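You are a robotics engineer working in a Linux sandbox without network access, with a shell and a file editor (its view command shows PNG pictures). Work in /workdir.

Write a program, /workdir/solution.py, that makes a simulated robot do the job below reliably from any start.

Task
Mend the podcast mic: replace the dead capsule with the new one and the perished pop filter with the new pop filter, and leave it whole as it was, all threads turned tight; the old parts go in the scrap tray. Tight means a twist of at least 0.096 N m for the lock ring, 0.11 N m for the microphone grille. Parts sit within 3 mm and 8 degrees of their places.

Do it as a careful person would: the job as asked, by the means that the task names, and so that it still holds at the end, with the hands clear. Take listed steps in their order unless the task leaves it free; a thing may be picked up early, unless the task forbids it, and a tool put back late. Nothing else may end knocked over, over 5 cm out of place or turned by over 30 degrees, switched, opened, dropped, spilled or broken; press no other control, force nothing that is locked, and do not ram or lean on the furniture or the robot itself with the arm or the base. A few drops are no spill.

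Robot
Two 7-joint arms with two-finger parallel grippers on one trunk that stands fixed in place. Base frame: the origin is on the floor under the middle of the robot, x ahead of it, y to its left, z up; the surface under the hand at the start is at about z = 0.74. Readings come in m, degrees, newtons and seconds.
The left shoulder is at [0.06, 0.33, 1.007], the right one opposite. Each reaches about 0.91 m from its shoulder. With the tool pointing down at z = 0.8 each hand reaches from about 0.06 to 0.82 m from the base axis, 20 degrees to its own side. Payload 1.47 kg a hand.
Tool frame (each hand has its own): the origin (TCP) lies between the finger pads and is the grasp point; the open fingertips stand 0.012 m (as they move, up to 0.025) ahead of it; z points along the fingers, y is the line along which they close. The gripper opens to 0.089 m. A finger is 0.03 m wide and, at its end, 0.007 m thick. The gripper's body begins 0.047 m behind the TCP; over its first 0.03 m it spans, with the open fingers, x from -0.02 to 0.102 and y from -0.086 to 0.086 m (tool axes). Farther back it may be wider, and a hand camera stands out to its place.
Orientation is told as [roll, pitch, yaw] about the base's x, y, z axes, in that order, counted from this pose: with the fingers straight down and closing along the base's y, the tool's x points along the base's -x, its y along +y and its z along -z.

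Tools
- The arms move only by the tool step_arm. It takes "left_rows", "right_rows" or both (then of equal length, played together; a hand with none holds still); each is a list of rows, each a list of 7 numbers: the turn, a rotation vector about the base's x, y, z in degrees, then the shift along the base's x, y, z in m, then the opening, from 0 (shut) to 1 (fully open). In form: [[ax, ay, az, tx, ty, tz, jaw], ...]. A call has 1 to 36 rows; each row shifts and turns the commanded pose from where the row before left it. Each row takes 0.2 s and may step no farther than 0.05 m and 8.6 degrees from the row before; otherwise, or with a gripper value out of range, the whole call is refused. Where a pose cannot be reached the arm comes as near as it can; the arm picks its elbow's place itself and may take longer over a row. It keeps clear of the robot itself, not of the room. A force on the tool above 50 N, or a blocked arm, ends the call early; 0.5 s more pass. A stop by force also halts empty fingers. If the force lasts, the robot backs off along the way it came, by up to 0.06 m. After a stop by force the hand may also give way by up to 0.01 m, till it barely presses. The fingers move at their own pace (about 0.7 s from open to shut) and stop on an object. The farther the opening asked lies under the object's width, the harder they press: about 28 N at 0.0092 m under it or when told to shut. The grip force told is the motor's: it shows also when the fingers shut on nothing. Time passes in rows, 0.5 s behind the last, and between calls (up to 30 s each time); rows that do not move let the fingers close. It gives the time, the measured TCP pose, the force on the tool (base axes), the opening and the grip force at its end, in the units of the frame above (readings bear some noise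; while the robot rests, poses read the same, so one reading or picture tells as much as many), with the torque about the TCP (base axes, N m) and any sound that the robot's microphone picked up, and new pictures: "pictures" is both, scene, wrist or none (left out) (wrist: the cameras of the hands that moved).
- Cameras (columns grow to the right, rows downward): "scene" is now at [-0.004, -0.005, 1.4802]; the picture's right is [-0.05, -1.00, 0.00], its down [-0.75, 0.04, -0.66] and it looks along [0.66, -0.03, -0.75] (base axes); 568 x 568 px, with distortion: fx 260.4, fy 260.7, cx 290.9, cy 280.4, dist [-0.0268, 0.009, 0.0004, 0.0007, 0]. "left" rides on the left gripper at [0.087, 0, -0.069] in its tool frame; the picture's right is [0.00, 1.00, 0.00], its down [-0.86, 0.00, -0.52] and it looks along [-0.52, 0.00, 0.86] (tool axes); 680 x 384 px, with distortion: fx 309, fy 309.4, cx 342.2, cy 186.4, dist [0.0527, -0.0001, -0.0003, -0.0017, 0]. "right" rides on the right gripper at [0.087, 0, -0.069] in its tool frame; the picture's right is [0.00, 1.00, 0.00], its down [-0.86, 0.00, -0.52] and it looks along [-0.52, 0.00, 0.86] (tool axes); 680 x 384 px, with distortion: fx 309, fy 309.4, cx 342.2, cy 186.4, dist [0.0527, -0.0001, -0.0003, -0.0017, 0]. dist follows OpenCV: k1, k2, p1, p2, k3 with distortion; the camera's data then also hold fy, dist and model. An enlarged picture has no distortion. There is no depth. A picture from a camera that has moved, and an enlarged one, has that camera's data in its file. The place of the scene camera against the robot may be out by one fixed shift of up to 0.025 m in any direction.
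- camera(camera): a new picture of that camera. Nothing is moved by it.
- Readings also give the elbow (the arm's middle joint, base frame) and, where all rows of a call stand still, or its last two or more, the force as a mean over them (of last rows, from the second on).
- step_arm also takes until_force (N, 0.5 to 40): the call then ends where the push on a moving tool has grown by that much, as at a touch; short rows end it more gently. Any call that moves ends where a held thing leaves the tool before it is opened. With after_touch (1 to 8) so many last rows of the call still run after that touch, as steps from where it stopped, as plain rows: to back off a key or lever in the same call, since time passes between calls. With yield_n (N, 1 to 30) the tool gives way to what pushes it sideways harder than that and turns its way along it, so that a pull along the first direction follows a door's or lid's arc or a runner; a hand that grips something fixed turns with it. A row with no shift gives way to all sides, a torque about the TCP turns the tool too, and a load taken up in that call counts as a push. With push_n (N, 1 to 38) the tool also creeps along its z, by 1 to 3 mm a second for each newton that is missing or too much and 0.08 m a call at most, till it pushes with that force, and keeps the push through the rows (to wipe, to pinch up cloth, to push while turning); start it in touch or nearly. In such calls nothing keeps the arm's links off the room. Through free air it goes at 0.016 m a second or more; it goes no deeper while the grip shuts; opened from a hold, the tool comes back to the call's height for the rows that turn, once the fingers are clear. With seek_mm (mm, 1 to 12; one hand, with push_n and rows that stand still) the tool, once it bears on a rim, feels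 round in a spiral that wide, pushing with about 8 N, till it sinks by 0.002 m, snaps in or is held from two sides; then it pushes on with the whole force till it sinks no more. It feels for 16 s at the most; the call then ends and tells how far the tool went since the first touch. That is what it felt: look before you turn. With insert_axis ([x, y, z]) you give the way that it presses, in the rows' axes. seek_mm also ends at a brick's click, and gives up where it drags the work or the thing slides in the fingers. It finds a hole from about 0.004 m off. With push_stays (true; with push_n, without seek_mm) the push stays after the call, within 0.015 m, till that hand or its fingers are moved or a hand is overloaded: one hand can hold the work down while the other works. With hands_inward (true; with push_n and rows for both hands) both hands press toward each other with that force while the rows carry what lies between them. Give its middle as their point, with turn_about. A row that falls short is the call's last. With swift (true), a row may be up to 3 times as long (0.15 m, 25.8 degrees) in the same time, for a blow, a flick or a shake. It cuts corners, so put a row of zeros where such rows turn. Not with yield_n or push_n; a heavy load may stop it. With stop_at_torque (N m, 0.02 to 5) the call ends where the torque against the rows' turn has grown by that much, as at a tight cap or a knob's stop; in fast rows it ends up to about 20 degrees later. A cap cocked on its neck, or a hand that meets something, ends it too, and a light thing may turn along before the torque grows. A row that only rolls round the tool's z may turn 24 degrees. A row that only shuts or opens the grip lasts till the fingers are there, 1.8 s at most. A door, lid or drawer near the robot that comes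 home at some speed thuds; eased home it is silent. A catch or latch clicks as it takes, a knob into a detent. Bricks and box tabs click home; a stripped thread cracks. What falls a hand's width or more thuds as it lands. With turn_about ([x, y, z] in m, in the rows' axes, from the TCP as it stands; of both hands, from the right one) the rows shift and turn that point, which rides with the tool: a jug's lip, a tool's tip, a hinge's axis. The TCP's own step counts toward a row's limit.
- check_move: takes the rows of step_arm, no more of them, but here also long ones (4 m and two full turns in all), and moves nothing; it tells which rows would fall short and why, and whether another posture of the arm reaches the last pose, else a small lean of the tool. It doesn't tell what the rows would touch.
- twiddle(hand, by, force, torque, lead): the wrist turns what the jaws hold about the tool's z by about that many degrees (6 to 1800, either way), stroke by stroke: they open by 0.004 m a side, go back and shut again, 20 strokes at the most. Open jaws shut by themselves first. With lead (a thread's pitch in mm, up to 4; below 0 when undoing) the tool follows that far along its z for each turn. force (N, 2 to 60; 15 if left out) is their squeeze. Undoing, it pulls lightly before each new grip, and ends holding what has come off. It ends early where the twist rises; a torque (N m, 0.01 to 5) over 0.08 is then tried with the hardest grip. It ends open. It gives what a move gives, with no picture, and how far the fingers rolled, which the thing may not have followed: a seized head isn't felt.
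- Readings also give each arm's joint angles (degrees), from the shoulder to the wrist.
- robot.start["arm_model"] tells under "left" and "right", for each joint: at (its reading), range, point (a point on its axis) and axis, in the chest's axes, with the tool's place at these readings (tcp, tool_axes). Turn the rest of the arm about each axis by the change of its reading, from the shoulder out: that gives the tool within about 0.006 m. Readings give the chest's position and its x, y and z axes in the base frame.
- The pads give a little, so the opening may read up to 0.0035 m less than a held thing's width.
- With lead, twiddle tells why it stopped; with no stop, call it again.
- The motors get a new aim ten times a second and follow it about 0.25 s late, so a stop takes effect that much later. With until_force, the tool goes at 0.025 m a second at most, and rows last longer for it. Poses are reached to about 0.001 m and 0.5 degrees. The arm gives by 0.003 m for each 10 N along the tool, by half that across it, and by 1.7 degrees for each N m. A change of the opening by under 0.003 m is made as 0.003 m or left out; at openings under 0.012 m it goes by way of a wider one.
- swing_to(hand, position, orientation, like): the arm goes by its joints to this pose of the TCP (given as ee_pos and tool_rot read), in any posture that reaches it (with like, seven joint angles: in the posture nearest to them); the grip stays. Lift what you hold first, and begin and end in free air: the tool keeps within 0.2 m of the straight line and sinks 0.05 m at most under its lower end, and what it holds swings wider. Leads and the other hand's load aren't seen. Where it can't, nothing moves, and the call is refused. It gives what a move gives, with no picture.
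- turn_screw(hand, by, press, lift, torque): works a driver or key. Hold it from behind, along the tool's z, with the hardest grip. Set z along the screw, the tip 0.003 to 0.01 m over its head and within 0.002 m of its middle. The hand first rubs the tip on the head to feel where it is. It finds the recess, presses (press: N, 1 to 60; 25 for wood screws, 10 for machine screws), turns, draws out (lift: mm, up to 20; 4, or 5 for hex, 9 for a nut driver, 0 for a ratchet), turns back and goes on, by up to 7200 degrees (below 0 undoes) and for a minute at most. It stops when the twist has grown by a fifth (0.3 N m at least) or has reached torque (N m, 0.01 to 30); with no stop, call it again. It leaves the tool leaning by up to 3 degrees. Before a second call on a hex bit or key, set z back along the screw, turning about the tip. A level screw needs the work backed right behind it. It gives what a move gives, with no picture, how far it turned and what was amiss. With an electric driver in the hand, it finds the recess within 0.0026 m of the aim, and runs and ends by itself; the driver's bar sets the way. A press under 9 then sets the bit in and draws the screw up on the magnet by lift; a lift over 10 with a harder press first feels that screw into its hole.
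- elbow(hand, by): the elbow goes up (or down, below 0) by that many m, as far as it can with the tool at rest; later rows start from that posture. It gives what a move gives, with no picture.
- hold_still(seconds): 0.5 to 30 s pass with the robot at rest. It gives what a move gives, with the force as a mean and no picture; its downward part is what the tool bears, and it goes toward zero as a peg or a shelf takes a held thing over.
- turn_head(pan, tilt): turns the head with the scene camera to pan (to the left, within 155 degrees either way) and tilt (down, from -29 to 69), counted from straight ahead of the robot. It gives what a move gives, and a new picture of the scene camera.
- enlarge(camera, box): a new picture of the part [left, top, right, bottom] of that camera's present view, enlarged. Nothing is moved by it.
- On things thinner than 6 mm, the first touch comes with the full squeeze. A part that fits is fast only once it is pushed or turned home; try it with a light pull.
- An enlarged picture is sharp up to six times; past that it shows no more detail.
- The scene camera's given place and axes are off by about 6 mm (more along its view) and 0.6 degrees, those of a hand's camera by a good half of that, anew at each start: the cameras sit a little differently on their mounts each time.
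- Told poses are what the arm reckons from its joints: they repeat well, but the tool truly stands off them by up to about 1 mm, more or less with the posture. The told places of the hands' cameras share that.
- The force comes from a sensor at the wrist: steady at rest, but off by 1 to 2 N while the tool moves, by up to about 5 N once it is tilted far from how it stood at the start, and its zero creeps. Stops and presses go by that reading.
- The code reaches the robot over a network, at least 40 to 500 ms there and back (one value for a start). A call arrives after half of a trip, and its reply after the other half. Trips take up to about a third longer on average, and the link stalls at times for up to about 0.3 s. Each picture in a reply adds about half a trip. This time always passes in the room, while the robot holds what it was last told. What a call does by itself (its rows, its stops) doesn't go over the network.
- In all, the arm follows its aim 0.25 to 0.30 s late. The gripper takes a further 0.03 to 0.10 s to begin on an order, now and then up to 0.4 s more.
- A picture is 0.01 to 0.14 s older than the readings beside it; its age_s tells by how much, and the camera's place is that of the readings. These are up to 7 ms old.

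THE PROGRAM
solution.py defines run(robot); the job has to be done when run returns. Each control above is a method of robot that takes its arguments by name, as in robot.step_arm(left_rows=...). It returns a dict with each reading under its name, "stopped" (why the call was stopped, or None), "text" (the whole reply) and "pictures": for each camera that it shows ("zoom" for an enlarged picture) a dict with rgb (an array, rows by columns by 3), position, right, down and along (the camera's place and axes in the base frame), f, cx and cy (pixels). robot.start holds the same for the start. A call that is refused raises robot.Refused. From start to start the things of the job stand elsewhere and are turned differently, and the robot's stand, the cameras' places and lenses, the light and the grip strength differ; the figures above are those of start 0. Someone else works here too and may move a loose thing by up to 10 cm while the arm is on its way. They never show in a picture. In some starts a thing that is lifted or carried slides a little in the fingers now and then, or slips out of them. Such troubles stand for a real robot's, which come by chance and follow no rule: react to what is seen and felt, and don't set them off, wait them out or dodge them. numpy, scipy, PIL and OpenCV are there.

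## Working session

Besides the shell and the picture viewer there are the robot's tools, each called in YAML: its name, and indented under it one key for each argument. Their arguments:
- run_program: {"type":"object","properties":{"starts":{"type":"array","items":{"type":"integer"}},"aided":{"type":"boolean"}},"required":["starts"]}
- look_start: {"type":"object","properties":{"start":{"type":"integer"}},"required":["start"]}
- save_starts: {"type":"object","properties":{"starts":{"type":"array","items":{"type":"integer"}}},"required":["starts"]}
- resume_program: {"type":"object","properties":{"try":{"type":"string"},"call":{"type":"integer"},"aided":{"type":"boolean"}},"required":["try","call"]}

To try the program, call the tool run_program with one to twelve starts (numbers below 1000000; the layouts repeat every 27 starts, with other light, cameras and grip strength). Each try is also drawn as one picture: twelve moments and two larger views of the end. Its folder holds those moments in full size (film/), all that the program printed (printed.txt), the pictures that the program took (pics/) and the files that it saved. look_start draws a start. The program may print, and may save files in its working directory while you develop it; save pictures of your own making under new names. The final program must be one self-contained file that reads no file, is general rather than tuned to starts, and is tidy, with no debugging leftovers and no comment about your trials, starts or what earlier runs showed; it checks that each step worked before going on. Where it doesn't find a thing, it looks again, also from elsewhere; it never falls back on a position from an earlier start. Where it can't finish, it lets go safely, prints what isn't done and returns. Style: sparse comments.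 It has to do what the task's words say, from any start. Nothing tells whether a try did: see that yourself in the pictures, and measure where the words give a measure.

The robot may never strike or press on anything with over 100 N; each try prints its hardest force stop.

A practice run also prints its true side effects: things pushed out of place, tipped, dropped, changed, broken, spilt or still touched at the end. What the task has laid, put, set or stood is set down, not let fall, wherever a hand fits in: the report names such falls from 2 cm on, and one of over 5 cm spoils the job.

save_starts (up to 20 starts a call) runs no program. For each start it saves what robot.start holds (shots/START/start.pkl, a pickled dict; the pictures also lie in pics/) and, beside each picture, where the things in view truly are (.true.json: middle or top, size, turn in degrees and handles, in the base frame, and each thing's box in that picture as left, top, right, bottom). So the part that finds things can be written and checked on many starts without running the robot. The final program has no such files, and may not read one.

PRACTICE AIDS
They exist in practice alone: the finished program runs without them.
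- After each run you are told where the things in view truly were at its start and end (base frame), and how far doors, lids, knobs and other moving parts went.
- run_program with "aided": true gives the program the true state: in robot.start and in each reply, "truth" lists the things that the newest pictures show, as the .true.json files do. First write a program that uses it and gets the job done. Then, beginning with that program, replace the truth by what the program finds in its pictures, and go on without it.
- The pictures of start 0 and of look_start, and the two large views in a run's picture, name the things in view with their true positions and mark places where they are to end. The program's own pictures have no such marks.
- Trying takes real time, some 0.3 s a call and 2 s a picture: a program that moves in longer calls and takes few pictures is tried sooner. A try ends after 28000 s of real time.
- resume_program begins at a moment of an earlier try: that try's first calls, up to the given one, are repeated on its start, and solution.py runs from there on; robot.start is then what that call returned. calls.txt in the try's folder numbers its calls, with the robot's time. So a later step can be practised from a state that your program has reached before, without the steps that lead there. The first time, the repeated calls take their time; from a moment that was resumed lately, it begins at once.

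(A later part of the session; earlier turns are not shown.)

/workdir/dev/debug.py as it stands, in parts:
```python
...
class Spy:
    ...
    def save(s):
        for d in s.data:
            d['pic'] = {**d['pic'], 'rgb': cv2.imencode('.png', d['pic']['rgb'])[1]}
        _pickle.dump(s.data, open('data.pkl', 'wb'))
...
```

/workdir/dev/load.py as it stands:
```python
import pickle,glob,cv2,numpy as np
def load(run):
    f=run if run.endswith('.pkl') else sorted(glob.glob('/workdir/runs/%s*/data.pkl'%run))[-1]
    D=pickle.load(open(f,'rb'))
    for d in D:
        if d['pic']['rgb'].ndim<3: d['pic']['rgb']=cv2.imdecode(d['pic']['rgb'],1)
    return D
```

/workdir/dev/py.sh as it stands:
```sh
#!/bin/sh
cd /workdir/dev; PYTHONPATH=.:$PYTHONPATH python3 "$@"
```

```bash
cd /workdir; grep -n "STEP take_off perished" runs/072_start26/log.txt; awk '/STEP take_off perished/{f=1} f' runs/072_start26/log.txt | head -60 | cut -c1-250
```

```text
99:# ==== STEP take_off perished pop filter t 142.3 call 82
# ==== STEP take_off perished pop filter t 142.3 call 82
82 147.0 step_arm L n4 turn[0.0,0.1,-0.0] shift[0.0,0.0,83.0] jaw0.0520 -> p[0.6714,0.2763,0.9192] r[0.0,0.2,20.0] F[0.0,0.0,0.0] M[0.01,0.02,0.0] gap0.0524 g0.1 j[31,35,-36,82,21,69,-167] @move<go<fly<travel<go_over_mic<g
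83 149.7 step_arm L n10 turn[0.0,-0.1,-31.0] shift[9.9,-248.7,5.4] jaw0.0520 -> p[0.6818,0.027,0.9252] r[0.1,0.1,-11.2] F[-0.1,0.3,0.2] M[-0.04,-0.02,0.0] gap0.0524 g0.1 j[35,55,-22,44,18,84,-171] @move<go<fly<travel<go_over_mic<g
84 149.7 enlarge L box=[163,20,518,221] pic31 @zoom<go_over_mic<g<pull_off<take_off<attempt
# MIC [0.6815, 0.0278] true [0.681, 0.027, 0.795] yaw -57.0 q0.92 d[0.0, 0.1, 0.0] t0.0
85 152.3 step_arm L n8 turn[-0.0,-0.0,0.0] shift[-0.1,0.3,-31.1] jaw0.0520 until_force=6 -> p[0.6815,0.0277,0.8937] r[0.1,0.1,-11.2] F[-0.2,0.1,0.1] M[-0.01,-0.02,0.0] gap0.0524 g0.0 j[37,55,-25,50,21,79,-173] @move<lower<pull_off<take_off<attempt<_a
86 154.0 step_arm L n4 turn[0.0,0.0,0.0] shift[0.0,0.0,0.0] jaw0.0200 -> p[0.6814,0.0275,0.894] r[0.0,0.1,-11.2] F[-0.1,0.0,0.2] M[-0.02,0.0,0.0] gap0.0328 g25.9 j[37,55,-25,50,21,79,-173] @jaws<loosen_filter<pull_off<take_off<attempt<_attempt
87 155.5 step_arm L n4 turn[0.0,0.0,0.0] shift[0.0,0.0,2.0] jaw0.0200 -> p[0.6818,0.0276,0.8961] r[0.0,0.1,-11.2] F[0.1,0.2,0.2] M[-0.01,0.01,0.01] gap0.0328 g25.5 j[37,55,-25,50,20,79,-173] @move<loosen_filter<pull_off<take_off<attempt<_attempt
88 156.8 step_arm L n3 turn[0.0,0.0,0.0] shift[0.0,0.0,0.0] jaw0.0346 -> p[0.6818,0.0274,0.896] r[0.0,0.1,-11.2] F[0.1,0.1,0.2] M[-0.04,-0.01,-0.01] gap0.0352 g0.7 j[37,55,-25,50,20,79,-173] @jaws<close_on<pull_off<take_off<attempt<_attempt
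89 159.0 step_arm L n4 turn[-0.0,-0.1,-0.0] shift[-0.3,0.2,11.8] jaw0.0346 -> p[0.681,0.0278,0.9074] r[0.1,0.1,-11.2] F[0.1,0.4,0.0] M[-0.05,0.02,0.01] gap0.0348 g0.0 j[37,54,-25,48,20,81,-173] @move<pull_off<take_off<attempt<_attempt<_attempt2
90 160.9 step_arm L n2 turn[0.0,0.0,0.0] shift[0.0,0.0,15.0] jaw0.0346 -> p[0.682,0.0281,0.923] r[0.1,0.1,-11.1] F[0.0,0.1,-0.1] M[-0.01,0.0,0.0] gap0.0348 g0.0 j[36,55,-24,44,20,84,-172] @move<go<pull_off<take_off<attempt<_attempt
91 160.9 enlarge L box=[176,150,501,334] pic32 @zoom<inspect<g<pull_off<take_off<attempt
# INSPECT perished pop filter True held [-0.1, -0.0, 41.3] err[1.0, 1.1, 16.7] tilt0 q0.40 d[-0.2, 0.0, -7.3] t1.6 | col[0.32, -0.17, -1.05, 0.02] n37 True
92 162.9 step_arm L n2 turn[-0.1,-0.1,-0.0] shift[0.0,0.0,7.2] jaw0.0346 -> p[0.6812,0.0274,0.93] r[0.0,-0.1,-11.2] F[0.0,0.1,0.0] M[-0.02,0.02,0.0] gap0.0348 g0.0 j[36,55,-24,44,20,84,-172] @move<go<fly<travel<set_down<scrap
93 166.0 step_arm L n11 turn[0.9,-7.8,34.7] shift[82.2,282.4,0.1] jaw0.0346 -> p[0.7633,0.3104,0.9303] r[0.0,-8.1,23.6] F[-0.6,-0.3,0.1] M[0.04,-0.08,0.0] gap0.0348 g0.1 j[21,50,-34,58,24,71,-164] @move<go<fly<travel<set_down<scrap
94 166.0 camera L pic33 @look<set_down<scrap<take_off<attempt<_attempt
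# INSPECT perished pop filter False held [-0.1, -0.0, 41.3] err[86.5, 285.2, 24.4] tilt0 
95 167.8 step_arm L n4 turn[-0.0,0.0,0.0] shift[0.2,0.0,-74.9] jaw0.0346 -> p[0.7641,0.31,0.8563] r[0.0,-8.2,23.6] F[-0.5,-0.1,0.6] M[0.01,-0.07,0.0] gap0.0348 g0.1 j[21,53,-32,65,24,61,-165] @move<go<set_down<scrap<take_off<attempt
96 171.7 step_arm L n16 turn[-0.0,0.0,-0.0] shift[0.0,0.0,-72.2] jaw0.0346 until_force=3 -> p[0.7635,0.3104,0.7825] r[0.0,-8.1,23.6] F[-0.4,-0.1,0.4] M[0.01,-0.05,0.01] gap0.0348 g0.1 j[21,58,-30,68,27,53,-166] @move<lower<set_down<scrap<take_off<att
97 172.8 step_arm L n1 turn[0.0,0.0,0.0] shift[0.0,0.0,0.0] jaw0.0480 -> p[0.7638,0.3101,0.7826] r[0.0,-8.1,23.5] F[-0.7,-0.2,0.3] M[0.02,-0.09,0.01] gap0.048 g0.1 j[21,58,-30,68,27,53,-166] @jaws<set_down<scrap<take_off<attempt<_attempt
98 174.1 step_arm L n3 turn[0.0,0.0,0.0] shift[0.0,0.0,50.0] jaw0.0480 -> p[0.7645,0.3103,0.8331] r[0.0,-8.1,23.5] F[-0.6,-0.1,0.3] M[0.02,-0.08,0.01] gap0.048 g0.0 j[21,54,-31,66,25,58,-165] @move<go<set_down<scrap<take_off<attempt
99 175.6 step_arm L n4 turn[-0.0,0.0,0.0] shift[0.0,0.0,80.6] jaw0.0480 -> p[0.7634,0.3103,0.9127] r[0.1,-8.1,23.5] F[0.0,0.0,0.1] M[0.01,0.02,-0.01] gap0.048 g0.0 j[21,50,-33,60,23,68,-164] @move<go<fly<set_down<scrap<take_off
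100 177.0 step_arm L n2 turn[-3.2,7.3,-0.0] shift[-8.2,2.3,0.2] jaw0.0480 -> p[0.7559,0.3124,0.914] r[0.1,-0.1,23.6] F[-0.3,0.0,0.4] M[-0.02,-0.04,-0.01] gap0.048 g0.1 j[13,58,-30,42,25,84,-163] @move<go<fly<set_down<scrap<take_off
101 178.8 step_arm L n5 turn[-0.0,0.0,-0.0] shift[12.0,-0.3,-76.9] jaw0.0480 -> p[0.7676,0.3122,0.8367] r[0.1,0.0,23.6] F[0.1,0.1,0.2] M[-0.01,0.02,0.0] gap0.048 g0.1 j[12,64,-27,44,25,76,-163] @move<go<fly<set_down<scrap<take_off
102 178.8 enlarge L box=[225,110,454,240] pic34 @zoom<sight<g<set_down<scrap<take_off
# SIGHT perished pop filter False upright 0 [0.7677, 0.3122, 0.753] truth? unseen q0.61 d[-12.2, 9.4, 0.0] t0.0 | REC lying q0.64 e-0.0
103 178.8 camera L pic35 @look<spot<find<set_down<scrap<take_off
104 178.8 enlarge L box=[514,290,680,383] pic36 @zoom<sight<g<spot<find<set_down
# SIGHT perished pop filter False upright 0 [0.822, 0.597, 0.749] truth? unseen q0.00 d[0.0, 0.0, 0.0] t0.0 | REC upright q0.00 e-inf
105 187.1 step_arm L n4 turn[-0.0,-0.0,0.0] shift[-12.0,0.3,76.9] jaw0.0480 -> p[0.7556,0.3126,0.914] r[0.1,-0.1,23.6] F[-0.1,-0.2,0.3] M[0.03,0.0,0.01] gap0.048 g0.2 j[13,58,-31,43,26,84,-163] @move<go<fly<travel<find<set_down
106 188.8 step_arm L n5 turn[-0.0,0.0,-10.0] shift[-28.0,0.7,86.1] jaw0.0480 -> p[0.7275,0.3128,1.0002] r[0.1,0.0,13.7] F[0.1,-0.1,0.0] M[0.02,0.01,0.01] gap0.048 g0.0 j[13,49,-29,43,22,92,-172] @move<go<fly<travel<find<set_down
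107 188.8 camera L pic37 @look<spot<find<set_down<scrap<take_off
108 192.4 step_arm L n12 turn[-0.0,-0.0,1.4] shift[-327.7,66.8,30.0] jaw0.0480 -> p[0.3996,0.3798,1.0297] r[-0.1,0.0,15.1] F[0.3,0.3,-0.1] M[-0.05,0.06,0.0] gap0.048 g0.1 j[29,-31,-30,131,-15,77,-158] @move<go<fly<rest<travel<find
109 195.9 step_arm R n10 turn[0.0,-0.0,11.3] shift[201.6,157.9,-29.9] jaw0.0890 -> p[0.6013,-0.2225,1.0] r[0.0,0.0,-3.6] F[0.1,-0.2,0.2] M[0.03,0.0,-0.01] gap0.0888 g0.1 j[27,16,-19,93,5,72,-169] @move<go<fly<travel<find<set_down
110 195.9 camera R pic38 @look<spot<find<set_down<scrap<take_off
111 195.9 enlarge R box=[566,209,680,273] pic39 @zoom<sight<g<spot<find<set_down
# SIGHT perished pop filter False upright 0 [0.825, 0.21, 0.749] err[144.0, 183.0, -125.0] tilt0 q0.43 d[0.2, 0.9, 0.0] t0.0 | REC lying q0.75 e0.9
112 195.9 enlarge R box=[305,230,419,294] pic40 @zoom<sight<g<spot<find<set_down
# SIGHT perished pop filter False upright 0 [0.84, -0.207, 0.749] err[159.0, -234.0, -125.0] tilt0 q0.33 d[-9.1, -3.7, 0.0] t0.0 | REC lying q0.31 e0.7
113 195.9 enlarge R box=[311,149,432,218] pic41 @zoom<sight<g<spot<find<set_down
# SIGHT perished pop filter False upright 0 [0.711, -0.192, 0.749] err[30.0, -219.0, -125.0] tilt0 q0.32 d[2.3, -3.0, 0.0] t0.0 | REC lying q0.41 e0.6
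114 195.9 enlarge R box=[211,141,334,210] pic42 @zoom<sight<g<spot<find<set_down
# SIGHT perished pop filter False upright 0 [0.693, -0.309, 0.749] err[12.0, -336.0, -125.0] tilt0 q0.33 d[5.7, 8.7, 0.0] t0.0 | REC lying q0.30 e0.5
115 221.8 step_arm R n9 turn[0.0,0.0,24.2] shift[-39.9,250.0,0.0] jaw0.0890 -> p[0.5612,0.0278,1.0001] r[-0.1,0.1,20.6] F[0.1,-0.6,0.1] M[0.09,0.01,0.0] gap0.0888 g0.1 j[41,30,-7,72,4,79,-167] @move<go<fly<travel<find<set_down
116 221.8 camera R pic43 @look<spot<find<set_down<scrap<take_off
117 221.8 enlarge R box=[566,259,680,323] pic44 @zoom<sight<g<spot<find<set_down
# SIGHT perished pop filter False upright 0 [0.663, 0.591, 0.749] err[-18.0, 564.0, -125.0] tilt0 q0.35 d[15.2, -2.0, 0.0] t0.0 | REC lying q0.62 e1.5
118 221.8 enlarge R box=[49,114,178,186] pic45 @zoom<sight<g<spot<find<set_down
# SIGHT perished pop filter False upright 0 [0.711, -0.189, 0.749] err[30.0, -216.0, -125.0] tilt0 q0.37 d[0.7, -0.1, 0.0] t0.0 | REC lying q0.42 e0.4
119 221.8 enlarge R box=[43,196,156,260] pic46 @zoom<sight<g<spot<find<set_down
# SIGHT perished pop filter False upright 0 [0.837, -0.207, 0.749] err[156.0, -234.0, -125.0] tilt0 q0.35 d[-0.6, 0.4, 0.0] t0.0 | REC lying q0.39 e0.5
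120 221.8 enlarge R box=[396,64,536,143] pic47 @zoom<sight<g<spot<find<set_down
# SIGHT perished pop filter False upright 0 [0.525, 0.153, 0.749] err[-156.0, 126.0, -125.0] tilt0 q0.43 d[-15.5, -7.4, 0.0] t0.0 | REC lying q0.60 e0.8
121 246.4 step_arm R n15 turn[0.0,-0.0,-35.5] shift[-161.5,-407.8,30.0] jaw0.0890 -> p[0.4005,-0.3793,1.0302] r[0.1,-0.1,-14.8] F[0.3,0.2,0.2] M[-0.03,0.05,0.0] gap0.0888 g0.0 j[22,-30,-25,131,-12,76,-162] @move<go<fly<rest<travel<find
122 247.6 elbow L by=0.3 -> p[0.4,0.3799,1.0299] r[-0.1,-0.1,15.2] F[0.1,0.0,-0.1] M[0.0,0.01,0.01] gap0.048 g0.0 j[20,-29,-23,132,-11,76,-162] EXTRA {'left hand out of reach,approached as far as the arm can': 'row 1'} @raise_elbow<fly<travel<find<se
123 250.2 step_arm L n9 turn[0.1,0.1,-5.7] shift[201.5,-102.1,-29.9] jaw0.0480 -> p[0.6017,0.2775,0.9997] r[0.2,0.2,9.3] F[0.0,-0.1,-0.2] M[0.02,0.01,0.01] gap0.048 g0.0 j[25,15,-22,94,6,72,-169] @move<go<fly<travel<find<set_down
124 250.2 camera L pic48 @look<spot<find<set_down<scrap<take_off
125 253.7 step_arm L n11 turn[-0.1,-0.2,-27.4] shift[19.2,-311.0,0.2] jaw0.0480 -> p[0.6208,-0.0333,0.9997] r[0.0,0.2,-18.1] F[0.0,-0.2,0.1] M[0.03,0.02,-0.01] gap0.048 g0.1 j[36,48,-9,42,6,91,-167] @move<go<fly<travel<find<set_down
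126 253.7 camera L pic49 @look<spot<find<set_down<scrap<take_off
127 253.7 enlarge L box=[186,170,300,235] pic50 @zoom<sight<g<spot<find<set_down
```

```bash
cd /workdir; grep -n '^#' runs/072_start17/log.txt | head -70 | cut -c1-230
```

```text
4:# ==== STEP get_ready t 0.0 call 3
15:# SIGHT new capsule True upright 0 [0.5852, -0.3943, 0.7648] err[-3.8, 1.7, -0.1] tilt0 q0.60 d[-11.6, -3.3, 0.0] t0.0 | q0.84 d[8.4, 1.4, 0.0] t0.0 | REC upright q0.84 e8.7 | col[0.49, -1.12, -0.8, 0.04] n76 True
18:# SIGHT new pop filter True upright 0 [0.5884, -0.3029, 0.755] err[-3.6, 2.1, 0.0] tilt0 q0.76 d[-1.0, 1.2, 0.0] t0.0 | REC upright q0.76 e7.8 | col[-0.29, 0.41, -0.53, 0.01] n40 True
19:# SURVEY mic [0.6724, -0.0723] tray Tray(middle=array([0.71558082, 0.16579616]), long_side=array([0.26311754, 0.96476378]), doubt=np.float64(0.0322612186362137)) [-0.0541, -0.2002, 4.6854, 0.0] [0.0223, -0.2455, 4.6976, 0.0]
27:# !! calibrate raised the mic is not where it was seen
42:# SIGHT new capsule True upright 0 [0.5849, -0.3948, 0.7648] err[-4.1, 1.2, -0.1] tilt0 q0.97 d[4.2, -1.1, -1.2] t0.0 | q0.95 d[3.5, -1.9, 1.7] t0.0 | q0.88 d[3.3, -1.4, 1.6] t0.0 | apart [ 0.7 -0.2] | q0.35 d[-55.7, -8.4, 0.0]
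45:# SIGHT new pop filter True upright 0 [0.588, -0.3034, 0.755] err[-4.0, 1.6, 0.0] tilt0 q0.77 d[-1.4, 0.8, 0.0] t0.0 | REC upright q0.77 e7.9 | col[-0.28, 0.42, -0.53, 0.01] n40 True
46:# SURVEY mic [0.6719, -0.0727] tray Tray(middle=array([0.72398496, 0.16600391]), long_side=array([0.24987848, 0.9682772 ]), doubt=np.float64(0.03705030784451007)) [-0.0542, -0.2003, 4.6984, 0.0] [0.0221, -0.2456, 4.7349, 0.0]
54:# CALIB left [1.3882, 0.306, 1.7455, 2.3857, -6.1386] [0.676, -0.0745] true [0.675, -0.074, 0.795] yaw -47.0 q0.97 d[4.6, -1.9, 0.7] t0.0 | q0.96 d[3.9, -1.4, 1.6] t0.0 | q0.88 d[3.5, -1.6, 1.1] t0.0 | apart [ 0.  -0.1]
64:# CALIB right [-3.2394, 0.0925, 0.7432, 3.4748, -1.1347] [0.6752, -0.0738] true [0.675, -0.074, 0.795] yaw -47.0 q0.94 d[-4.2, 0.8, 0.8] t0.0 | q0.87 d[-0.7, 3.9, 0.4] t0.0 | q0.91 d[3.3, 0.8, 1.2] t0.0 | apart [-0.2 -0.1]
65:# ==== STEP take_off foam windshield t 107.0 call 54
69:# MIC [0.6753, -0.074] true [0.675, -0.074, 0.795] yaw -47.0 q0.96 d[0.2, -0.4, 0.0] t0.0
75:# INSPECT foam windshield True held [0.0, 0.0, 29.5] err[0.1, -0.2, -1.6] tilt0 q0.83 d[0.7, 0.1, 6.7] t1.5 | col[0.34, -0.86, -0.74, 0.02] n83 True
79:# INSPECT foam windshield True held [0.0, 0.0, 29.5] err[-0.2, 0.3, -1.2] tilt0 q0.82 d[0.4, 0.1, 8.3] t0.9 | col[0.34, -0.87, -0.63, 0.02] n84 True
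86:# SIGHT foam windshield True upright 0 [0.5968, 0.0542, 0.7685] err[-0.2, -0.8, 0.5] tilt0 q0.98 d[-0.4, 0.1, 0.0] t0.0
87:# ==== STEP take_off grille t 137.5 call 71
91:# MIC [0.6753, -0.074] true [0.675, -0.074, 0.795] yaw -47.0 q0.89 d[0.1, 0.0, 0.0] t0.0
113:# INSPECT grille True held [0.1, 0.1, 47.0] err[0.1, -0.6, -0.8] tilt0 q0.70 d[-0.1, -0.0, 9.9] t0.1
117:# INSPECT grille True held [0.1, 0.1, 45.7] err[-0.6, -0.2, 0.4] tilt0 q0.80 d[0.3, -0.0, 10.3] t0.5
123:# SIGHT grille True upright 0 [0.5554, -0.1441, 0.7735] err[0.4, -0.1, 0.5] tilt0 q0.67 d[-0.1, -0.1, 0.0] t0.0 | REC upright q0.67 e7.0 | col[0.08, -0.01, -0.66, 0.21] n160 True
124:# ==== STEP take_off perished pop filter t 204.9 call 103
128:# MIC [0.6753, -0.0741] true [0.675, -0.074, 0.795] yaw -47.0 q0.91 d[0.1, -0.3, 0.0] t0.0
136:# INSPECT perished pop filter True held [-0.1, -0.1, 31.2] err[-0.1, -0.2, -1.1] tilt0 q0.85 d[-0.1, -0.0, 2.8] t0.2 | col[0.32, -0.27, -1.03, 0.02] n33 True
140:# INSPECT perished pop filter True held [-0.1, -0.1, 31.2] err[0.3, -0.6, -0.8] tilt0 q0.86 d[-0.1, -0.0, 4.9] t0.2 | col[0.33, -0.26, -0.94, 0.02] n33 True
146:# SIGHT perished pop filter True upright 0 [0.5423, -0.0262, 0.749] err[-0.7, -0.2, 0.0] tilt0 q0.98 d[-1.0, 0.4, 0.0] t0.0
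147:# ==== STEP take_off resonator cap t 237.1 call 121
151:# MIC [0.6754, -0.0741] true [0.675, -0.074, 0.795] yaw -47.0 q0.95 d[0.3, -0.0, 0.0] t0.0
157:# INSPECT resonator cap True held [-0.0, -0.0, 26.2] err[0.8, 0.2, -0.9] tilt0 q0.91 d[0.0, 0.0, 3.4] t0.3
161:# INSPECT resonator cap True held [-0.0, -0.0, 26.2] err[0.5, 0.3, 0.0] tilt0 q0.93 d[0.0, 0.0, 3.5] t0.8
167:# SIGHT resonator cap True upright 0 [0.5723, 0.1442, 0.7453] err[-0.7, 0.2, 0.3] tilt0 q0.98 d[-0.8, -0.1, 0.0] t0.0
168:# ==== STEP take_off lock ring t 262.8 call 137
172:# MIC [0.6754, -0.0742] true [0.675, -0.074, 0.795] yaw -47.0 q0.86 d[-0.2, -0.2, 0.0] t0.0
194:# INSPECT lock ring True held [-0.0, 0.0, 43.6] err[0.4, -0.4, -0.8] tilt1 q0.87 d[0.0, 0.0, -11.9] t0.3
197:# !! park raised the lock ring slipped out of the fingers
203:# SIGHT lock ring False upright 0 [0.6303, -0.0931, 0.7618] err[-89.7, 378.9, -4.2] tilt74 q0.11 d[-6.6, -0.7, 0.0] t0.0 | REC lying q0.27 e-0.3
205:# SIGHT lock ring False upright 0 [0.694, -0.122, 0.7618] err[-26.0, 350.0, -4.2] tilt74 q0.17 d[-15.2, -2.9, 0.0] t0.0 | REC lying q0.40 e-0.4
207:# SIGHT lock ring False upright 0 [0.732, -0.492, 0.7506] err[12.0, -20.0, -15.4] tilt74 q0.35 d[-1.2, 5.8, 0.0] t0.0 | REC lying q0.40 e1.6
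211:# SIGHT lock ring False upright 0 [0.6404, -0.1207, 0.7618] err[-79.6, 351.3, -4.2] tilt74 q0.12 d[-1.6, -13.1, 0.0] t0.0 | REC lying q0.13 e-0.5
213:# SIGHT lock ring False upright 0 [0.6896, -0.1265, 0.7618] err[-30.4, 345.5, -4.2] tilt74 q0.16 d[5.1, 4.3, 0.0] t0.0 | REC lying q0.26 e0.9
215:# SIGHT lock ring False upright 0 [0.7185, -0.0773, 0.7618] err[-1.5, 394.7, -4.2] tilt74 q0.10 d[-12.7, -0.6, 0.0] t0.0 | REC lying q0.17 e0.2
217:# SIGHT lock ring False upright 0 [0.726, -0.486, 0.7506] err[6.0, -14.0, -15.4] tilt74 q0.45 d[4.6, 9.7, 0.0] t0.0 | REC lying q0.55 e1.3
221:# SIGHT lock ring False upright 0 [0.6824, -0.119, 0.7618] truth? unseen q0.06 d[0.6, -0.8, 0.0] t0.0 | REC lying q0.23 e1.4
223:# SIGHT lock ring False upright 0 [0.6216, -0.0756, 0.7618] truth? unseen q0.11 d[-8.9, -4.0, 0.0] t0.0 | REC lying q0.14 e-0.2
225:# SIGHT lock ring False upright 0 [0.6998, -0.0293, 0.7618] truth? unseen q0.08 d[-2.5, -7.7, 0.0] t0.0 | REC lying q0.18 e0.5
227:# SIGHT lock ring False upright 0 [0.42, 0.18, 0.7506] truth? unseen q0.15 d[-7.9, -6.2, 0.0] t0.0 | REC lying q0.37 e1.9
232:# SIGHT lock ring False upright 0 [0.7183, -0.0603, 0.7618] truth? unseen q0.38 d[-8.4, -0.7, 0.0] t0.0 | REC lying q0.42 e0.1
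234:# SIGHT lock ring False upright 0 [0.6604, -0.1182, 0.7618] truth? unseen q0.34 d[5.8, 11.6, 0.0] t0.0 | REC upright q0.34 e-0.3
236:# SIGHT lock ring False upright 0 [0.6431, -0.0227, 0.7618] truth? unseen q0.33 d[-0.0, 11.5, 0.0] t0.0 | REC lying q0.38 e-0.5
241:# SIGHT lock ring False upright 0 [0.65, -0.1138, 0.7618] err[-70.0, 358.2, -4.2] tilt74 q0.14 d[-0.5, -13.3, 0.0] t0.0 | REC lying q0.35 e-0.6
243:# SIGHT lock ring False upright 0 [0.6442, -0.0414, 0.7618] err[-75.8, 430.6, -4.2] tilt74 q0.11 d[-0.1, 1.4, 0.0] t0.0 | REC lying q0.24 e0.8
245:# SIGHT lock ring False upright 0 [0.7252, -0.0733, 0.7618] err[5.2, 398.7, -4.2] tilt74 q0.09 d[-9.6, -2.2, 0.0] t0.0 | REC lying q0.26 e0.9
247:# SIGHT lock ring False upright 0 [0.729, -0.489, 0.7506] err[9.0, -17.0, -15.4] tilt74 q0.36 d[-3.6, 7.7, 0.0] t0.0 | REC lying q0.42 e1.3
253:# SIGHT lock ring False upright 0 [0.6274, -0.0901, 0.7618] err[-92.6, 381.9, -4.2] tilt74 q0.10 d[-4.7, -3.2, 0.0] t0.0 | REC lying q0.34 e0.1
255:# SIGHT lock ring False upright 0 [0.6882, -0.122, 0.7618] err[-31.8, 350.0, -4.2] tilt74 q0.16 d[-10.9, -1.7, 0.0] t0.0 | REC lying q0.41 e-0.0
257:# SIGHT lock ring False upright 0 [0.732, -0.492, 0.7506] err[12.0, -20.0, -15.4] tilt74 q0.35 d[-1.3, 5.8, 0.0] t0.0 | REC lying q0.39 e1.4
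261:# SIGHT lock ring False upright 0 [0.6375, -0.1178, 0.7618] err[-82.5, 354.2, -4.2] tilt74 q0.13 d[-9.2, -7.5, 0.0] t0.0 | REC lying q0.17 e-0.4
263:# SIGHT lock ring False upright 0 [0.7214, -0.0744, 0.7618] err[1.4, 397.6, -4.2] tilt74 q0.11 d[-15.0, -3.1, 0.0] t0.0 | REC upright q0.11 e-0.5
267:# SIGHT lock ring False upright 0 [0.6882, -0.1191, 0.7618] truth? unseen q0.07 d[-0.8, 0.2, 0.0] t0.0 | REC lying q0.22 e1.2
269:# SIGHT lock ring False upright 0 [0.6216, -0.0757, 0.7618] truth? unseen q0.11 d[-9.3, -4.7, 0.0] t0.0 | REC lying q0.14 e-0.4
271:# SIGHT lock ring False upright 0 [0.6968, -0.0293, 0.7618] truth? unseen q0.08 d[-0.4, -7.9, 0.0] t0.0 | REC lying q0.18 e0.3
276:# SIGHT lock ring False upright 0 [0.7183, -0.0661, 0.7618] truth? unseen q0.45 d[-10.2, -4.9, 0.0] t0.0 | REC lying q0.47 e0.2
278:# SIGHT lock ring False upright 0 [0.6546, -0.1153, 0.7618] truth? unseen q0.38 d[14.6, 13.7, 0.0] t0.0 | REC upright q0.37 e-0.1
280:# SIGHT lock ring False upright 0 [0.646, -0.0227, 0.7618] truth? unseen q0.31 d[7.7, 14.6, 0.0] t0.0 | REC lying q0.32 e-0.4
282:# SIGHT lock ring False upright 0 [0.657, 0.204, 0.7506] truth? unseen q0.56 d[12.6, -5.3, 0.0] t0.0 | REC lying q0.38 e-0.9
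287:# SIGHT lock ring False upright 0 [0.65, -0.1138, 0.7618] err[-70.0, 358.2, -4.2] tilt74 q0.15 d[-0.7, -13.7, 0.0] t0.0 | REC lying q0.31 e-0.5
289:# SIGHT lock ring False upright 0 [0.7224, -0.0762, 0.7618] err[2.4, 395.8, -4.2] tilt74 q0.08 d[-0.4, 0.2, 0.0] t0.0 | REC lying q0.20 e0.8
291:# SIGHT lock ring False upright 0 [0.726, -0.489, 0.7506] err[6.0, -17.0, -15.4] tilt74 q0.37 d[-1.8, 8.7, 0.0] t0.0 | REC lying q0.43 e1.3
297:# SIGHT lock ring False upright 0 [0.6303, -0.0931, 0.7618] err[-89.7, 378.9, -4.2] tilt74 q0.10 d[-7.7, 0.3, 0.0] t0.0 | REC lying q0.28 e0.1
299:# SIGHT lock ring False upright 0 [0.694, -0.1191, 0.7618] err[-26.0, 352.9, -4.2] tilt74 q0.15 d[-10.0, -3.6, 0.0] t0.0 | REC lying q0.41 e0.1
301:# SIGHT lock ring False upright 0 [0.732, -0.492, 0.7506] err[12.0, -20.0, -15.4] tilt74 q0.35 d[-1.5, 6.3, 0.0] t0.0 | REC lying q0.53 e1.3 | col[0.24, -0.2, -0.42, 0.02] n99 False
```

```bash
cd /workdir; sed -n 186,200p runs/072_start17/log.txt | cut -c1-300; sed -n 20,27p runs/072_start17/log.txt | cut -c1-400; cat dev/dsheet.py; cat dev/pp.py
```

```text
153 304.6 step_arm R n1 turn[0.0,0.0,0.0] shift[0.0,0.0,0.0] jaw0.0450 -> p[0.6753,-0.0739,0.8731] r[0.1,0.1,7.4] F[0.0,0.0,-0.4] M[-0.01,0.01,0.0] gap0.0448 g0.1 j[36,47,-23,67,18,70,-173] @jaws<regrip<unscrew<pull_off<take_off<attempt
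154 308.0 step_arm R n13 turn[0.0,0.0,-305.0] shift[0.0,0.0,0.0] jaw0.0450 -> p[0.6751,-0.0742,0.8732] r[-0.1,0.0,62.3] F[-0.1,0.4,-0.1] M[-0.06,-0.01,0.0] gap0.0448 g0.0 j[56,63,-66,64,55,83,117] @move<go<regrip<unscrew<pull_off<take_off
155 309.3 step_arm R n1 turn[0.0,0.0,0.0] shift[0.0,0.0,0.0] jaw0.0280 -> p[0.6753,-0.0742,0.8734] r[0.0,-0.1,62.6] F[-0.2,-0.1,-0.1] M[0.03,-0.02,0.0] gap0.0348 g19.5 j[55,63,-66,64,55,83,117] @jaws<close_on<regrip<unscrew<pull_off<take_off
156 312.9 step_arm R n14 turn[0.0,0.0,305.0] shift[0.1,0.0,1.1] jaw0.0280 -> p[0.6753,-0.0739,0.8747] r[0.0,0.1,7.6] F[-0.2,0.1,-0.2] M[-0.01,-0.01,-0.01] gap0.0348 g19.9 j[36,47,-22,66,17,70,-173] @move<twist<unscrew<pull_off<take_off<attempt
157 314.4 step_arm R n3 turn[0.0,0.0,0.0] shift[0.0,0.0,6.0] jaw0.0280 until_force=5 -> p[0.6751,-0.0741,0.8804] r[0.0,0.1,7.4] F[0.0,0.1,-0.5] M[-0.01,0.01,0.0] gap0.0348 g19.8 j[36,47,-22,66,17,70,-173] @move<unscrew<pull_off<take_off<attempt<_attempt
158 316.3 step_arm R n5 turn[0.0,0.0,0.0] shift[0.0,0.0,21.6] jaw0.0280 until_force=8 -> p[0.6755,-0.0741,0.9024] r[0.0,-0.1,7.3] F[0.2,0.0,-0.5] M[-0.01,0.03,0.0] gap0.0348 g22.5 j[35,46,-22,64,16,73,-172] @move<pull_off<take_off<attempt<_attempt<_attempt2
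159 317.5 step_arm R n2 turn[0.0,0.0,0.0] shift[0.0,0.0,15.0] jaw0.0280 -> p[0.6754,-0.0744,0.9172] r[0.0,0.0,7.3] F[0.0,0.0,-0.5] M[0.01,0.0,0.0] gap0.0348 g22.3 j[35,45,-22,62,16,75,-172] @move<go<pull_off<take_off<attempt<_attempt
160 317.5 enlarge R box=[161,146,527,353] pic55 @zoom<inspect<g<pull_off<take_off<attempt
# INSPECT lock ring True held [-0.0, 0.0, 43.6] err[0.4, -0.4, -0.8] tilt1 q0.87 d[0.0, 0.0, -11.9] t0.3
161 319.5 step_arm R n1 turn[0.0,0.0,0.0] shift[0.0,0.0,12.1] jaw0.0280 -> p[0.675,-0.0743,0.9282] r[0.0,0.0,7.4] F[-0.3,0.2,-0.4] M[-0.02,-0.04,0.0] gap0.0348 g22.4 j[35,45,-21,61,15,77,-172] @move<go<fly<travel<set_down<park
162 321.3 step_arm R n5 turn[0.0,0.0,1.7] shift[-36.4,-108.8,0.2] jaw0.0280 -> p[0.6412,-0.1764,0.9292] r[0.1,0.1,9.1] F[0.1,0.0,-0.7] M[0.0,0.02,0.01] gap0.0278 g0.1 j[18,27,-4,87,2,66,-176] STOP stopped in row 4 (right hand): the held thing left the tool; the commanded pose is now the measured one
# !! park raised the lock ring slipped out of the fingers
163 322.5 step_arm R n1 turn[0.0,0.0,0.0] shift[0.0,0.0,0.0] jaw0.0398 -> p[0.6409,-0.1766,0.9295] r[0.1,0.0,9.2] F[-0.3,0.3,-0.2] M[-0.05,-0.04,0.0] gap0.0396 g0.1 j[18,27,-4,87,2,66,-176] @jaws<recover<attempt<_attempt<_attempt2
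164 324.0 step_arm R n3 turn[-0.1,-0.1,0.0] shift[0.0,0.0,-18.5] jaw0.0398 -> p[0.6407,-0.1766,0.9107] r[0.1,0.1,9.1] F[0.1,-0.1,0.1] M[0.02,0.01,0.0] gap0.0396 g0.1 j[18,28,-4,88,2,64,-176] @move<recover<attempt<_attempt<_attempt2
165 325.6 step_arm R n4 turn[0.0,0.0,-9.3] shift[0.0,0.0,89.3] jaw0.0398 -> p[0.6414,-0.1766,1.0005] r[0.3,-0.1,-0.3] F[-0.1,0.0,-0.3] M[0.0,-0.02,0.0] gap0.0396 g0.1 j[18,26,-4,78,2,77,-166] @move<go<fly<travel<find<trace
15 26.5 elbow L by=0.3 -> p[0.3999,0.3802,1.0302] r[0.0,-0.1,0.1] F[0.3,0.2,0.2] M[-0.02,0.04,0.0] gap0.0888 g0.1 j[29,-31,-30,131,-15,77,-174] EXTRA {'left hand out of reach,approached as far as the arm can': 'row 1'} @raise_elbow<fly<travel<calibrate<g<get_ready
16 30.8 step_arm L n17 turn[-0.0,0.1,-18.4] shift[232.4,-426.2,-75.2] jaw0.0890 -> p[0.6324,-0.0455,0.9529] r[-0.1,0.5,-18.4] F[0.4,-0.3,-0.3] M[0.05,0.05,-0.01] gap0.0888 g0.0 j[38,53,-14,41,11,87,-169] @move<go<fly<travel<calibrate<g
17 30.8 enlarge L box=[116,66,537,304] pic13 @zoom<calibrate<g<get_ready<attempt<_attempt
18 33.4 step_arm L n6 turn[-0.0,-0.4,90.0] shift[-0.1,-0.4,1.6] jaw0.0890 -> p[0.6323,-0.0469,0.957] r[0.1,-0.2,71.7] F[0.2,0.0,0.3] M[0.0,0.04,0.0] gap0.0888 g0.1 j[42,54,-23,40,18,88,-81] @move<go<fly<travel<calibrate<g
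19 33.4 enlarge L box=[44,0,515,265] pic14 @zoom<calibrate<g<get_ready<attempt<_attempt
20 36.0 step_arm L n6 turn[-0.2,-0.0,90.0] shift[0.0,0.7,-1.5] jaw0.0890 -> p[0.6323,-0.0454,0.9549] r[0.2,-0.2,161.8] F[0.2,0.0,0.0] M[0.0,0.04,0.01] gap0.0888 g0.0 j[46,56,-36,41,29,90,6] @move<go<fly<travel<calibrate<g
21 36.0 enlarge L box=[102,0,617,290] pic15 @zoom<calibrate<g<get_ready<attempt<_attempt
# !! calibrate raised the mic is not where it was seen
import sys,pickle,re
from PIL import Image,ImageDraw
from load import load
D=load(sys.argv[1]); pat=sys.argv[2]
cols=int(sys.argv[3]) if len(sys.argv)>3 else 3; w=int(sys.argv[4]) if len(sys.argv)>4 else 520
S=[(i,d) for i,d in enumerate(D) if re.search(pat,d['tag'])]
ims=[Image.fromarray(d['pic']['rgb']) for i,d in S]
ims=[i.resize((w,int(i.height*w/i.width))) for i in ims]
h=max(i.height for i in ims)
W=Image.new('RGB',(w*min(cols,len(ims)),h*((len(ims)+cols-1)//cols)))
for k,(im,(i,d)) in enumerate(zip(ims,S)):
    ImageDraw.Draw(im).text((4,4),'%d %s'%(i,d['tag']),fill=(255,255,0)); W.paste(im,(w*(k%cols),h*(k//cols)))
W.save('/workdir/pics/a.png'); print(len(S),W.size)
import sys,glob
from PIL import Image,ImageDraw
run=sorted(glob.glob('/workdir/runs/%s*'%sys.argv[1]))[-1]
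want=[]
for a in sys.argv[2].split(','):
    lo,*hi=a.split('-'); want+=range(int(lo),int((hi or [lo])[0])+1)
cols=int(sys.argv[3]) if len(sys.argv)>3 else 3; w=int(sys.argv[4]) if len(sys.argv)>4 else 480
fs=[f for f in sorted(glob.glob(run+'/pics/*.png'),key=lambda f:int(f.split('/')[-1].split('_')[0])) if int(f.split('/')[-1].split('_')[0]) in want]
ims=[Image.open(f).convert('RGB').point(lambda v:min(255,int(v*1.4))) for f in fs]
ims=[i.resize((w,int(i.height*w/i.width))) for i in ims]
h=max(i.height for i in ims)
W=Image.new('RGB',(w*min(cols,len(ims)),h*((len(ims)+cols-1)//cols)))
for k,(i,f) in enumerate(zip(ims,fs)):
    ImageDraw.Draw(i).text((4,4),f.split('/')[-1],fill=(255,255,0))
    W.paste(i,(w*(k%cols),h*(k//cols)))
W.save('/workdir/pics/a.png'); print(len(fs),W.size)
```

```bash
cd /workdir; for r in runs/0[4-7]*; do [ -f $r/log.txt ] || continue; grep -H -E "^# !! .*slipped|^# INSPECT" $r/log.txt | awk -v r=$r '/slipped/ {print r, $0; next} {match($0,/held \[[^]]*\]/); s=substr($0,RSTART+6,RLENGTH-7); split(s,a,", "); n=$3" "$4; h=(n~/foam/)?28:(n~/grille/)?47:(n~/pop|perished/)?29:(n~/capsule/)?44:26.4; if (a[3]-h>4) print r, n, "slid", a[3]-h}' ; done | sed 's/runs\/[^ ]*log.txt://' | grep -v -E "06[45]_" | cut -c1-120 | uniq | head -80
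```

```text
runs/047_start1 perished pop slid 12.3
runs/047_start1 # !! inspect raised the perished pop filter slipped out of the fingers
runs/048_start0 perished pop slid 5.8
runs/048_start2 foam windshield slid 7.6
runs/048_start2 perished pop slid 7.9
runs/048_start3 foam windshield slid 4.7
runs/048_start5 foam windshield slid 4.1
runs/048_start5 foam windshield slid 8.3
runs/048_start5 foam windshield slid 4.4
runs/048_start6 perished pop slid 5.3
runs/049_start10 perished pop slid 4.4
runs/049_start11 perished pop slid 4.5
runs/049_start11 new pop slid 4.1
runs/049_start12 foam windshield slid 6.2
runs/049_start12 grille True slid 9.8
runs/049_start12 grille True slid 12.4
runs/049_start12 # !! go_over_mic raised the lock ring slipped out of the fingers
runs/049_start6 foam windshield slid 6.2
runs/049_start7 perished pop slid 6.2
runs/049_start8 perished pop slid 4.2
runs/049_start8 new capsule slid 4.4
runs/049_start9 perished pop slid 5.7
runs/049_start9 new pop slid 4.9
runs/059_start11 foam windshield slid 5.5
runs/061_start12 dead capsule slid 12
runs/061_start13 perished pop slid 4.2
runs/062_start15 perished pop slid 5
runs/062_start16 # !! inspect raised the perished pop filter slipped out of the fingers
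runs/062_start19 foam windshield slid 4.4
runs/063_start17 perished pop slid 4.8
runs/063_start18 perished pop slid 4.6
runs/063_start19 foam windshield slid 4.6
runs/069_start23 foam windshield slid 4.2
runs/069_start23 perished pop slid 4.9
runs/069_start23 # !! inspect raised the new pop filter slipped out of the fingers
runs/070_start23 # !! inspect raised the new pop filter slipped out of the fingers
runs/070_start23 # !! park raised the new pop filter slipped out of the fingers
runs/072_start17 lock ring slid 17.2
runs/072_start17 # !! park raised the lock ring slipped out of the fingers
runs/072_start26 grille True slid 10.8
runs/072_start26 perished pop slid 12.3
```

```bash
cd /workdir/dev; cat load.py; ./py.sh - <<'EOF'
from load import load
import numpy as np
from PIL import Image
D=load('072_start17')
for i,d in enumerate(D[55:80],55): print(i,d['tag'][:50],np.round(d['pos'],3),d['rot'], 'lock ring' in d['truth'])
EOF
```

```text
import pickle,glob,cv2,numpy as np
def load(run):
    f=run if run.endswith('.pkl') else sorted(glob.glob('/workdir/runs/%s*/data.pkl'%run))[-1]
    D=pickle.load(open(f,'rb'))
    for d in D:
        if d['pic']['rgb'].ndim<3: d['pic']['rgb']=cv2.imdecode(d['pic']['rgb'],1)
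    return D
55 zoom<inspect<g<pull_off<take_off<attempt zoom [ 0.675 -0.074  0.917] [0.  0.  7.3] True
56 look<spot<find<trace<take_off<attempt right [ 0.641 -0.177  1.   ] [ 0.3 -0.1 -0.3] True
57 zoom<sight<g<spot<find<trace zoom [ 0.641 -0.177  1.   ] [ 0.3 -0.1 -0.3] True
58 zoom<sight<g<spot<find<trace zoom [ 0.641 -0.177  1.   ] [ 0.3 -0.1 -0.3] True
59 zoom<sight<g<spot<find<trace zoom [ 0.641 -0.177  1.   ] [ 0.3 -0.1 -0.3] True
60 look<spot<find<trace<take_off<attempt right [ 0.595 -0.324  1.   ] [ -0.2  -0.2 -14.1] True
61 zoom<sight<g<spot<find<trace zoom [ 0.595 -0.324  1.   ] [ -0.2  -0.2 -14.1] True
62 zoom<sight<g<spot<find<trace zoom [ 0.595 -0.324  1.   ] [ -0.2  -0.2 -14.1] True
63 zoom<sight<g<spot<find<trace zoom [ 0.595 -0.324  1.   ] [ -0.2  -0.2 -14.1] True
64 zoom<sight<g<spot<find<trace zoom [ 0.595 -0.324  1.   ] [ -0.2  -0.2 -14.1] True
65 look<spot<find<trace<take_off<attempt right [ 0.555 -0.074  1.   ] [-0.3  0.3 12.6] True
66 zoom<sight<g<spot<find<trace zoom [ 0.555 -0.074  1.   ] [-0.3  0.3 12.6] False
67 zoom<sight<g<spot<find<trace zoom [ 0.555 -0.074  1.   ] [-0.3  0.3 12.6] False
68 zoom<sight<g<spot<find<trace zoom [ 0.555 -0.074  1.   ] [-0.3  0.3 12.6] False
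69 zoom<sight<g<spot<find<trace zoom [ 0.555 -0.074  1.   ] [-0.3  0.3 12.6] False
70 look<spot<find<trace<take_off<attempt left [0.596 0.176 1.   ] [ 0.3  0.2 -1.1] False
71 zoom<sight<g<spot<find<trace zoom [0.596 0.176 1.   ] [ 0.3  0.2 -1.1] False
72 zoom<sight<g<spot<find<trace zoom [0.596 0.176 1.   ] [ 0.3  0.2 -1.1] False
73 zoom<sight<g<spot<find<trace zoom [0.596 0.176 1.   ] [ 0.3  0.2 -1.1] False
74 look<spot<find<trace<take_off<attempt right [ 0.706 -0.194  1.   ] [ 0.   0.1 -2.9] True
75 zoom<sight<g<spot<find<trace zoom [ 0.706 -0.194  1.   ] [ 0.   0.1 -2.9] True
76 zoom<sight<g<spot<find<trace zoom [ 0.706 -0.194  1.   ] [ 0.   0.1 -2.9] True
77 zoom<sight<g<spot<find<trace zoom [ 0.706 -0.194  1.   ] [ 0.   0.1 -2.9] True
78 zoom<sight<g<spot<find<trace zoom [ 0.706 -0.194  1.   ] [ 0.   0.1 -2.9] True
79 look<spot<find<trace<take_off<attempt right [ 0.64  -0.176  1.001] [-0.2 -0.3 -0.5] True
```

```bash
cd /workdir/dev; cat > ds.py <<'EOF'
import sys
from PIL import Image,ImageDraw
from load import load
D=load(sys.argv[1]); idx=[int(i) for i in sys.argv[2].split(',')]
cols=int(sys.argv[3]) if len(sys.argv)>3 else 3; w=int(sys.argv[4]) if len(sys.argv)>4 else 520
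ims=[Image.fromarray(D[i]['pic']['rgb']) for i in idx]; ims=[i.resize((w,int(i.height*w/i.width))) for i in ims]
h=max(i.height for i in ims); W=Image.new('RGB',(w*min(cols,len(ims)),h*((len(ims)+cols-1)//cols)))
for k,(im,i) in enumerate(zip(ims,idx)):
    ImageDraw.Draw(im).text((4,4),'%d %s'%(i,D[i]['tag'][:40]),fill=(255,255,0)); W.paste(im,(w*(k%cols),h*(k//cols)))
W.save('/workdir/pics/a.png')
EOF
./py.sh ds.py 072_start17 55,56,59,60,64,74 2 680
```

```text
(no output)
```

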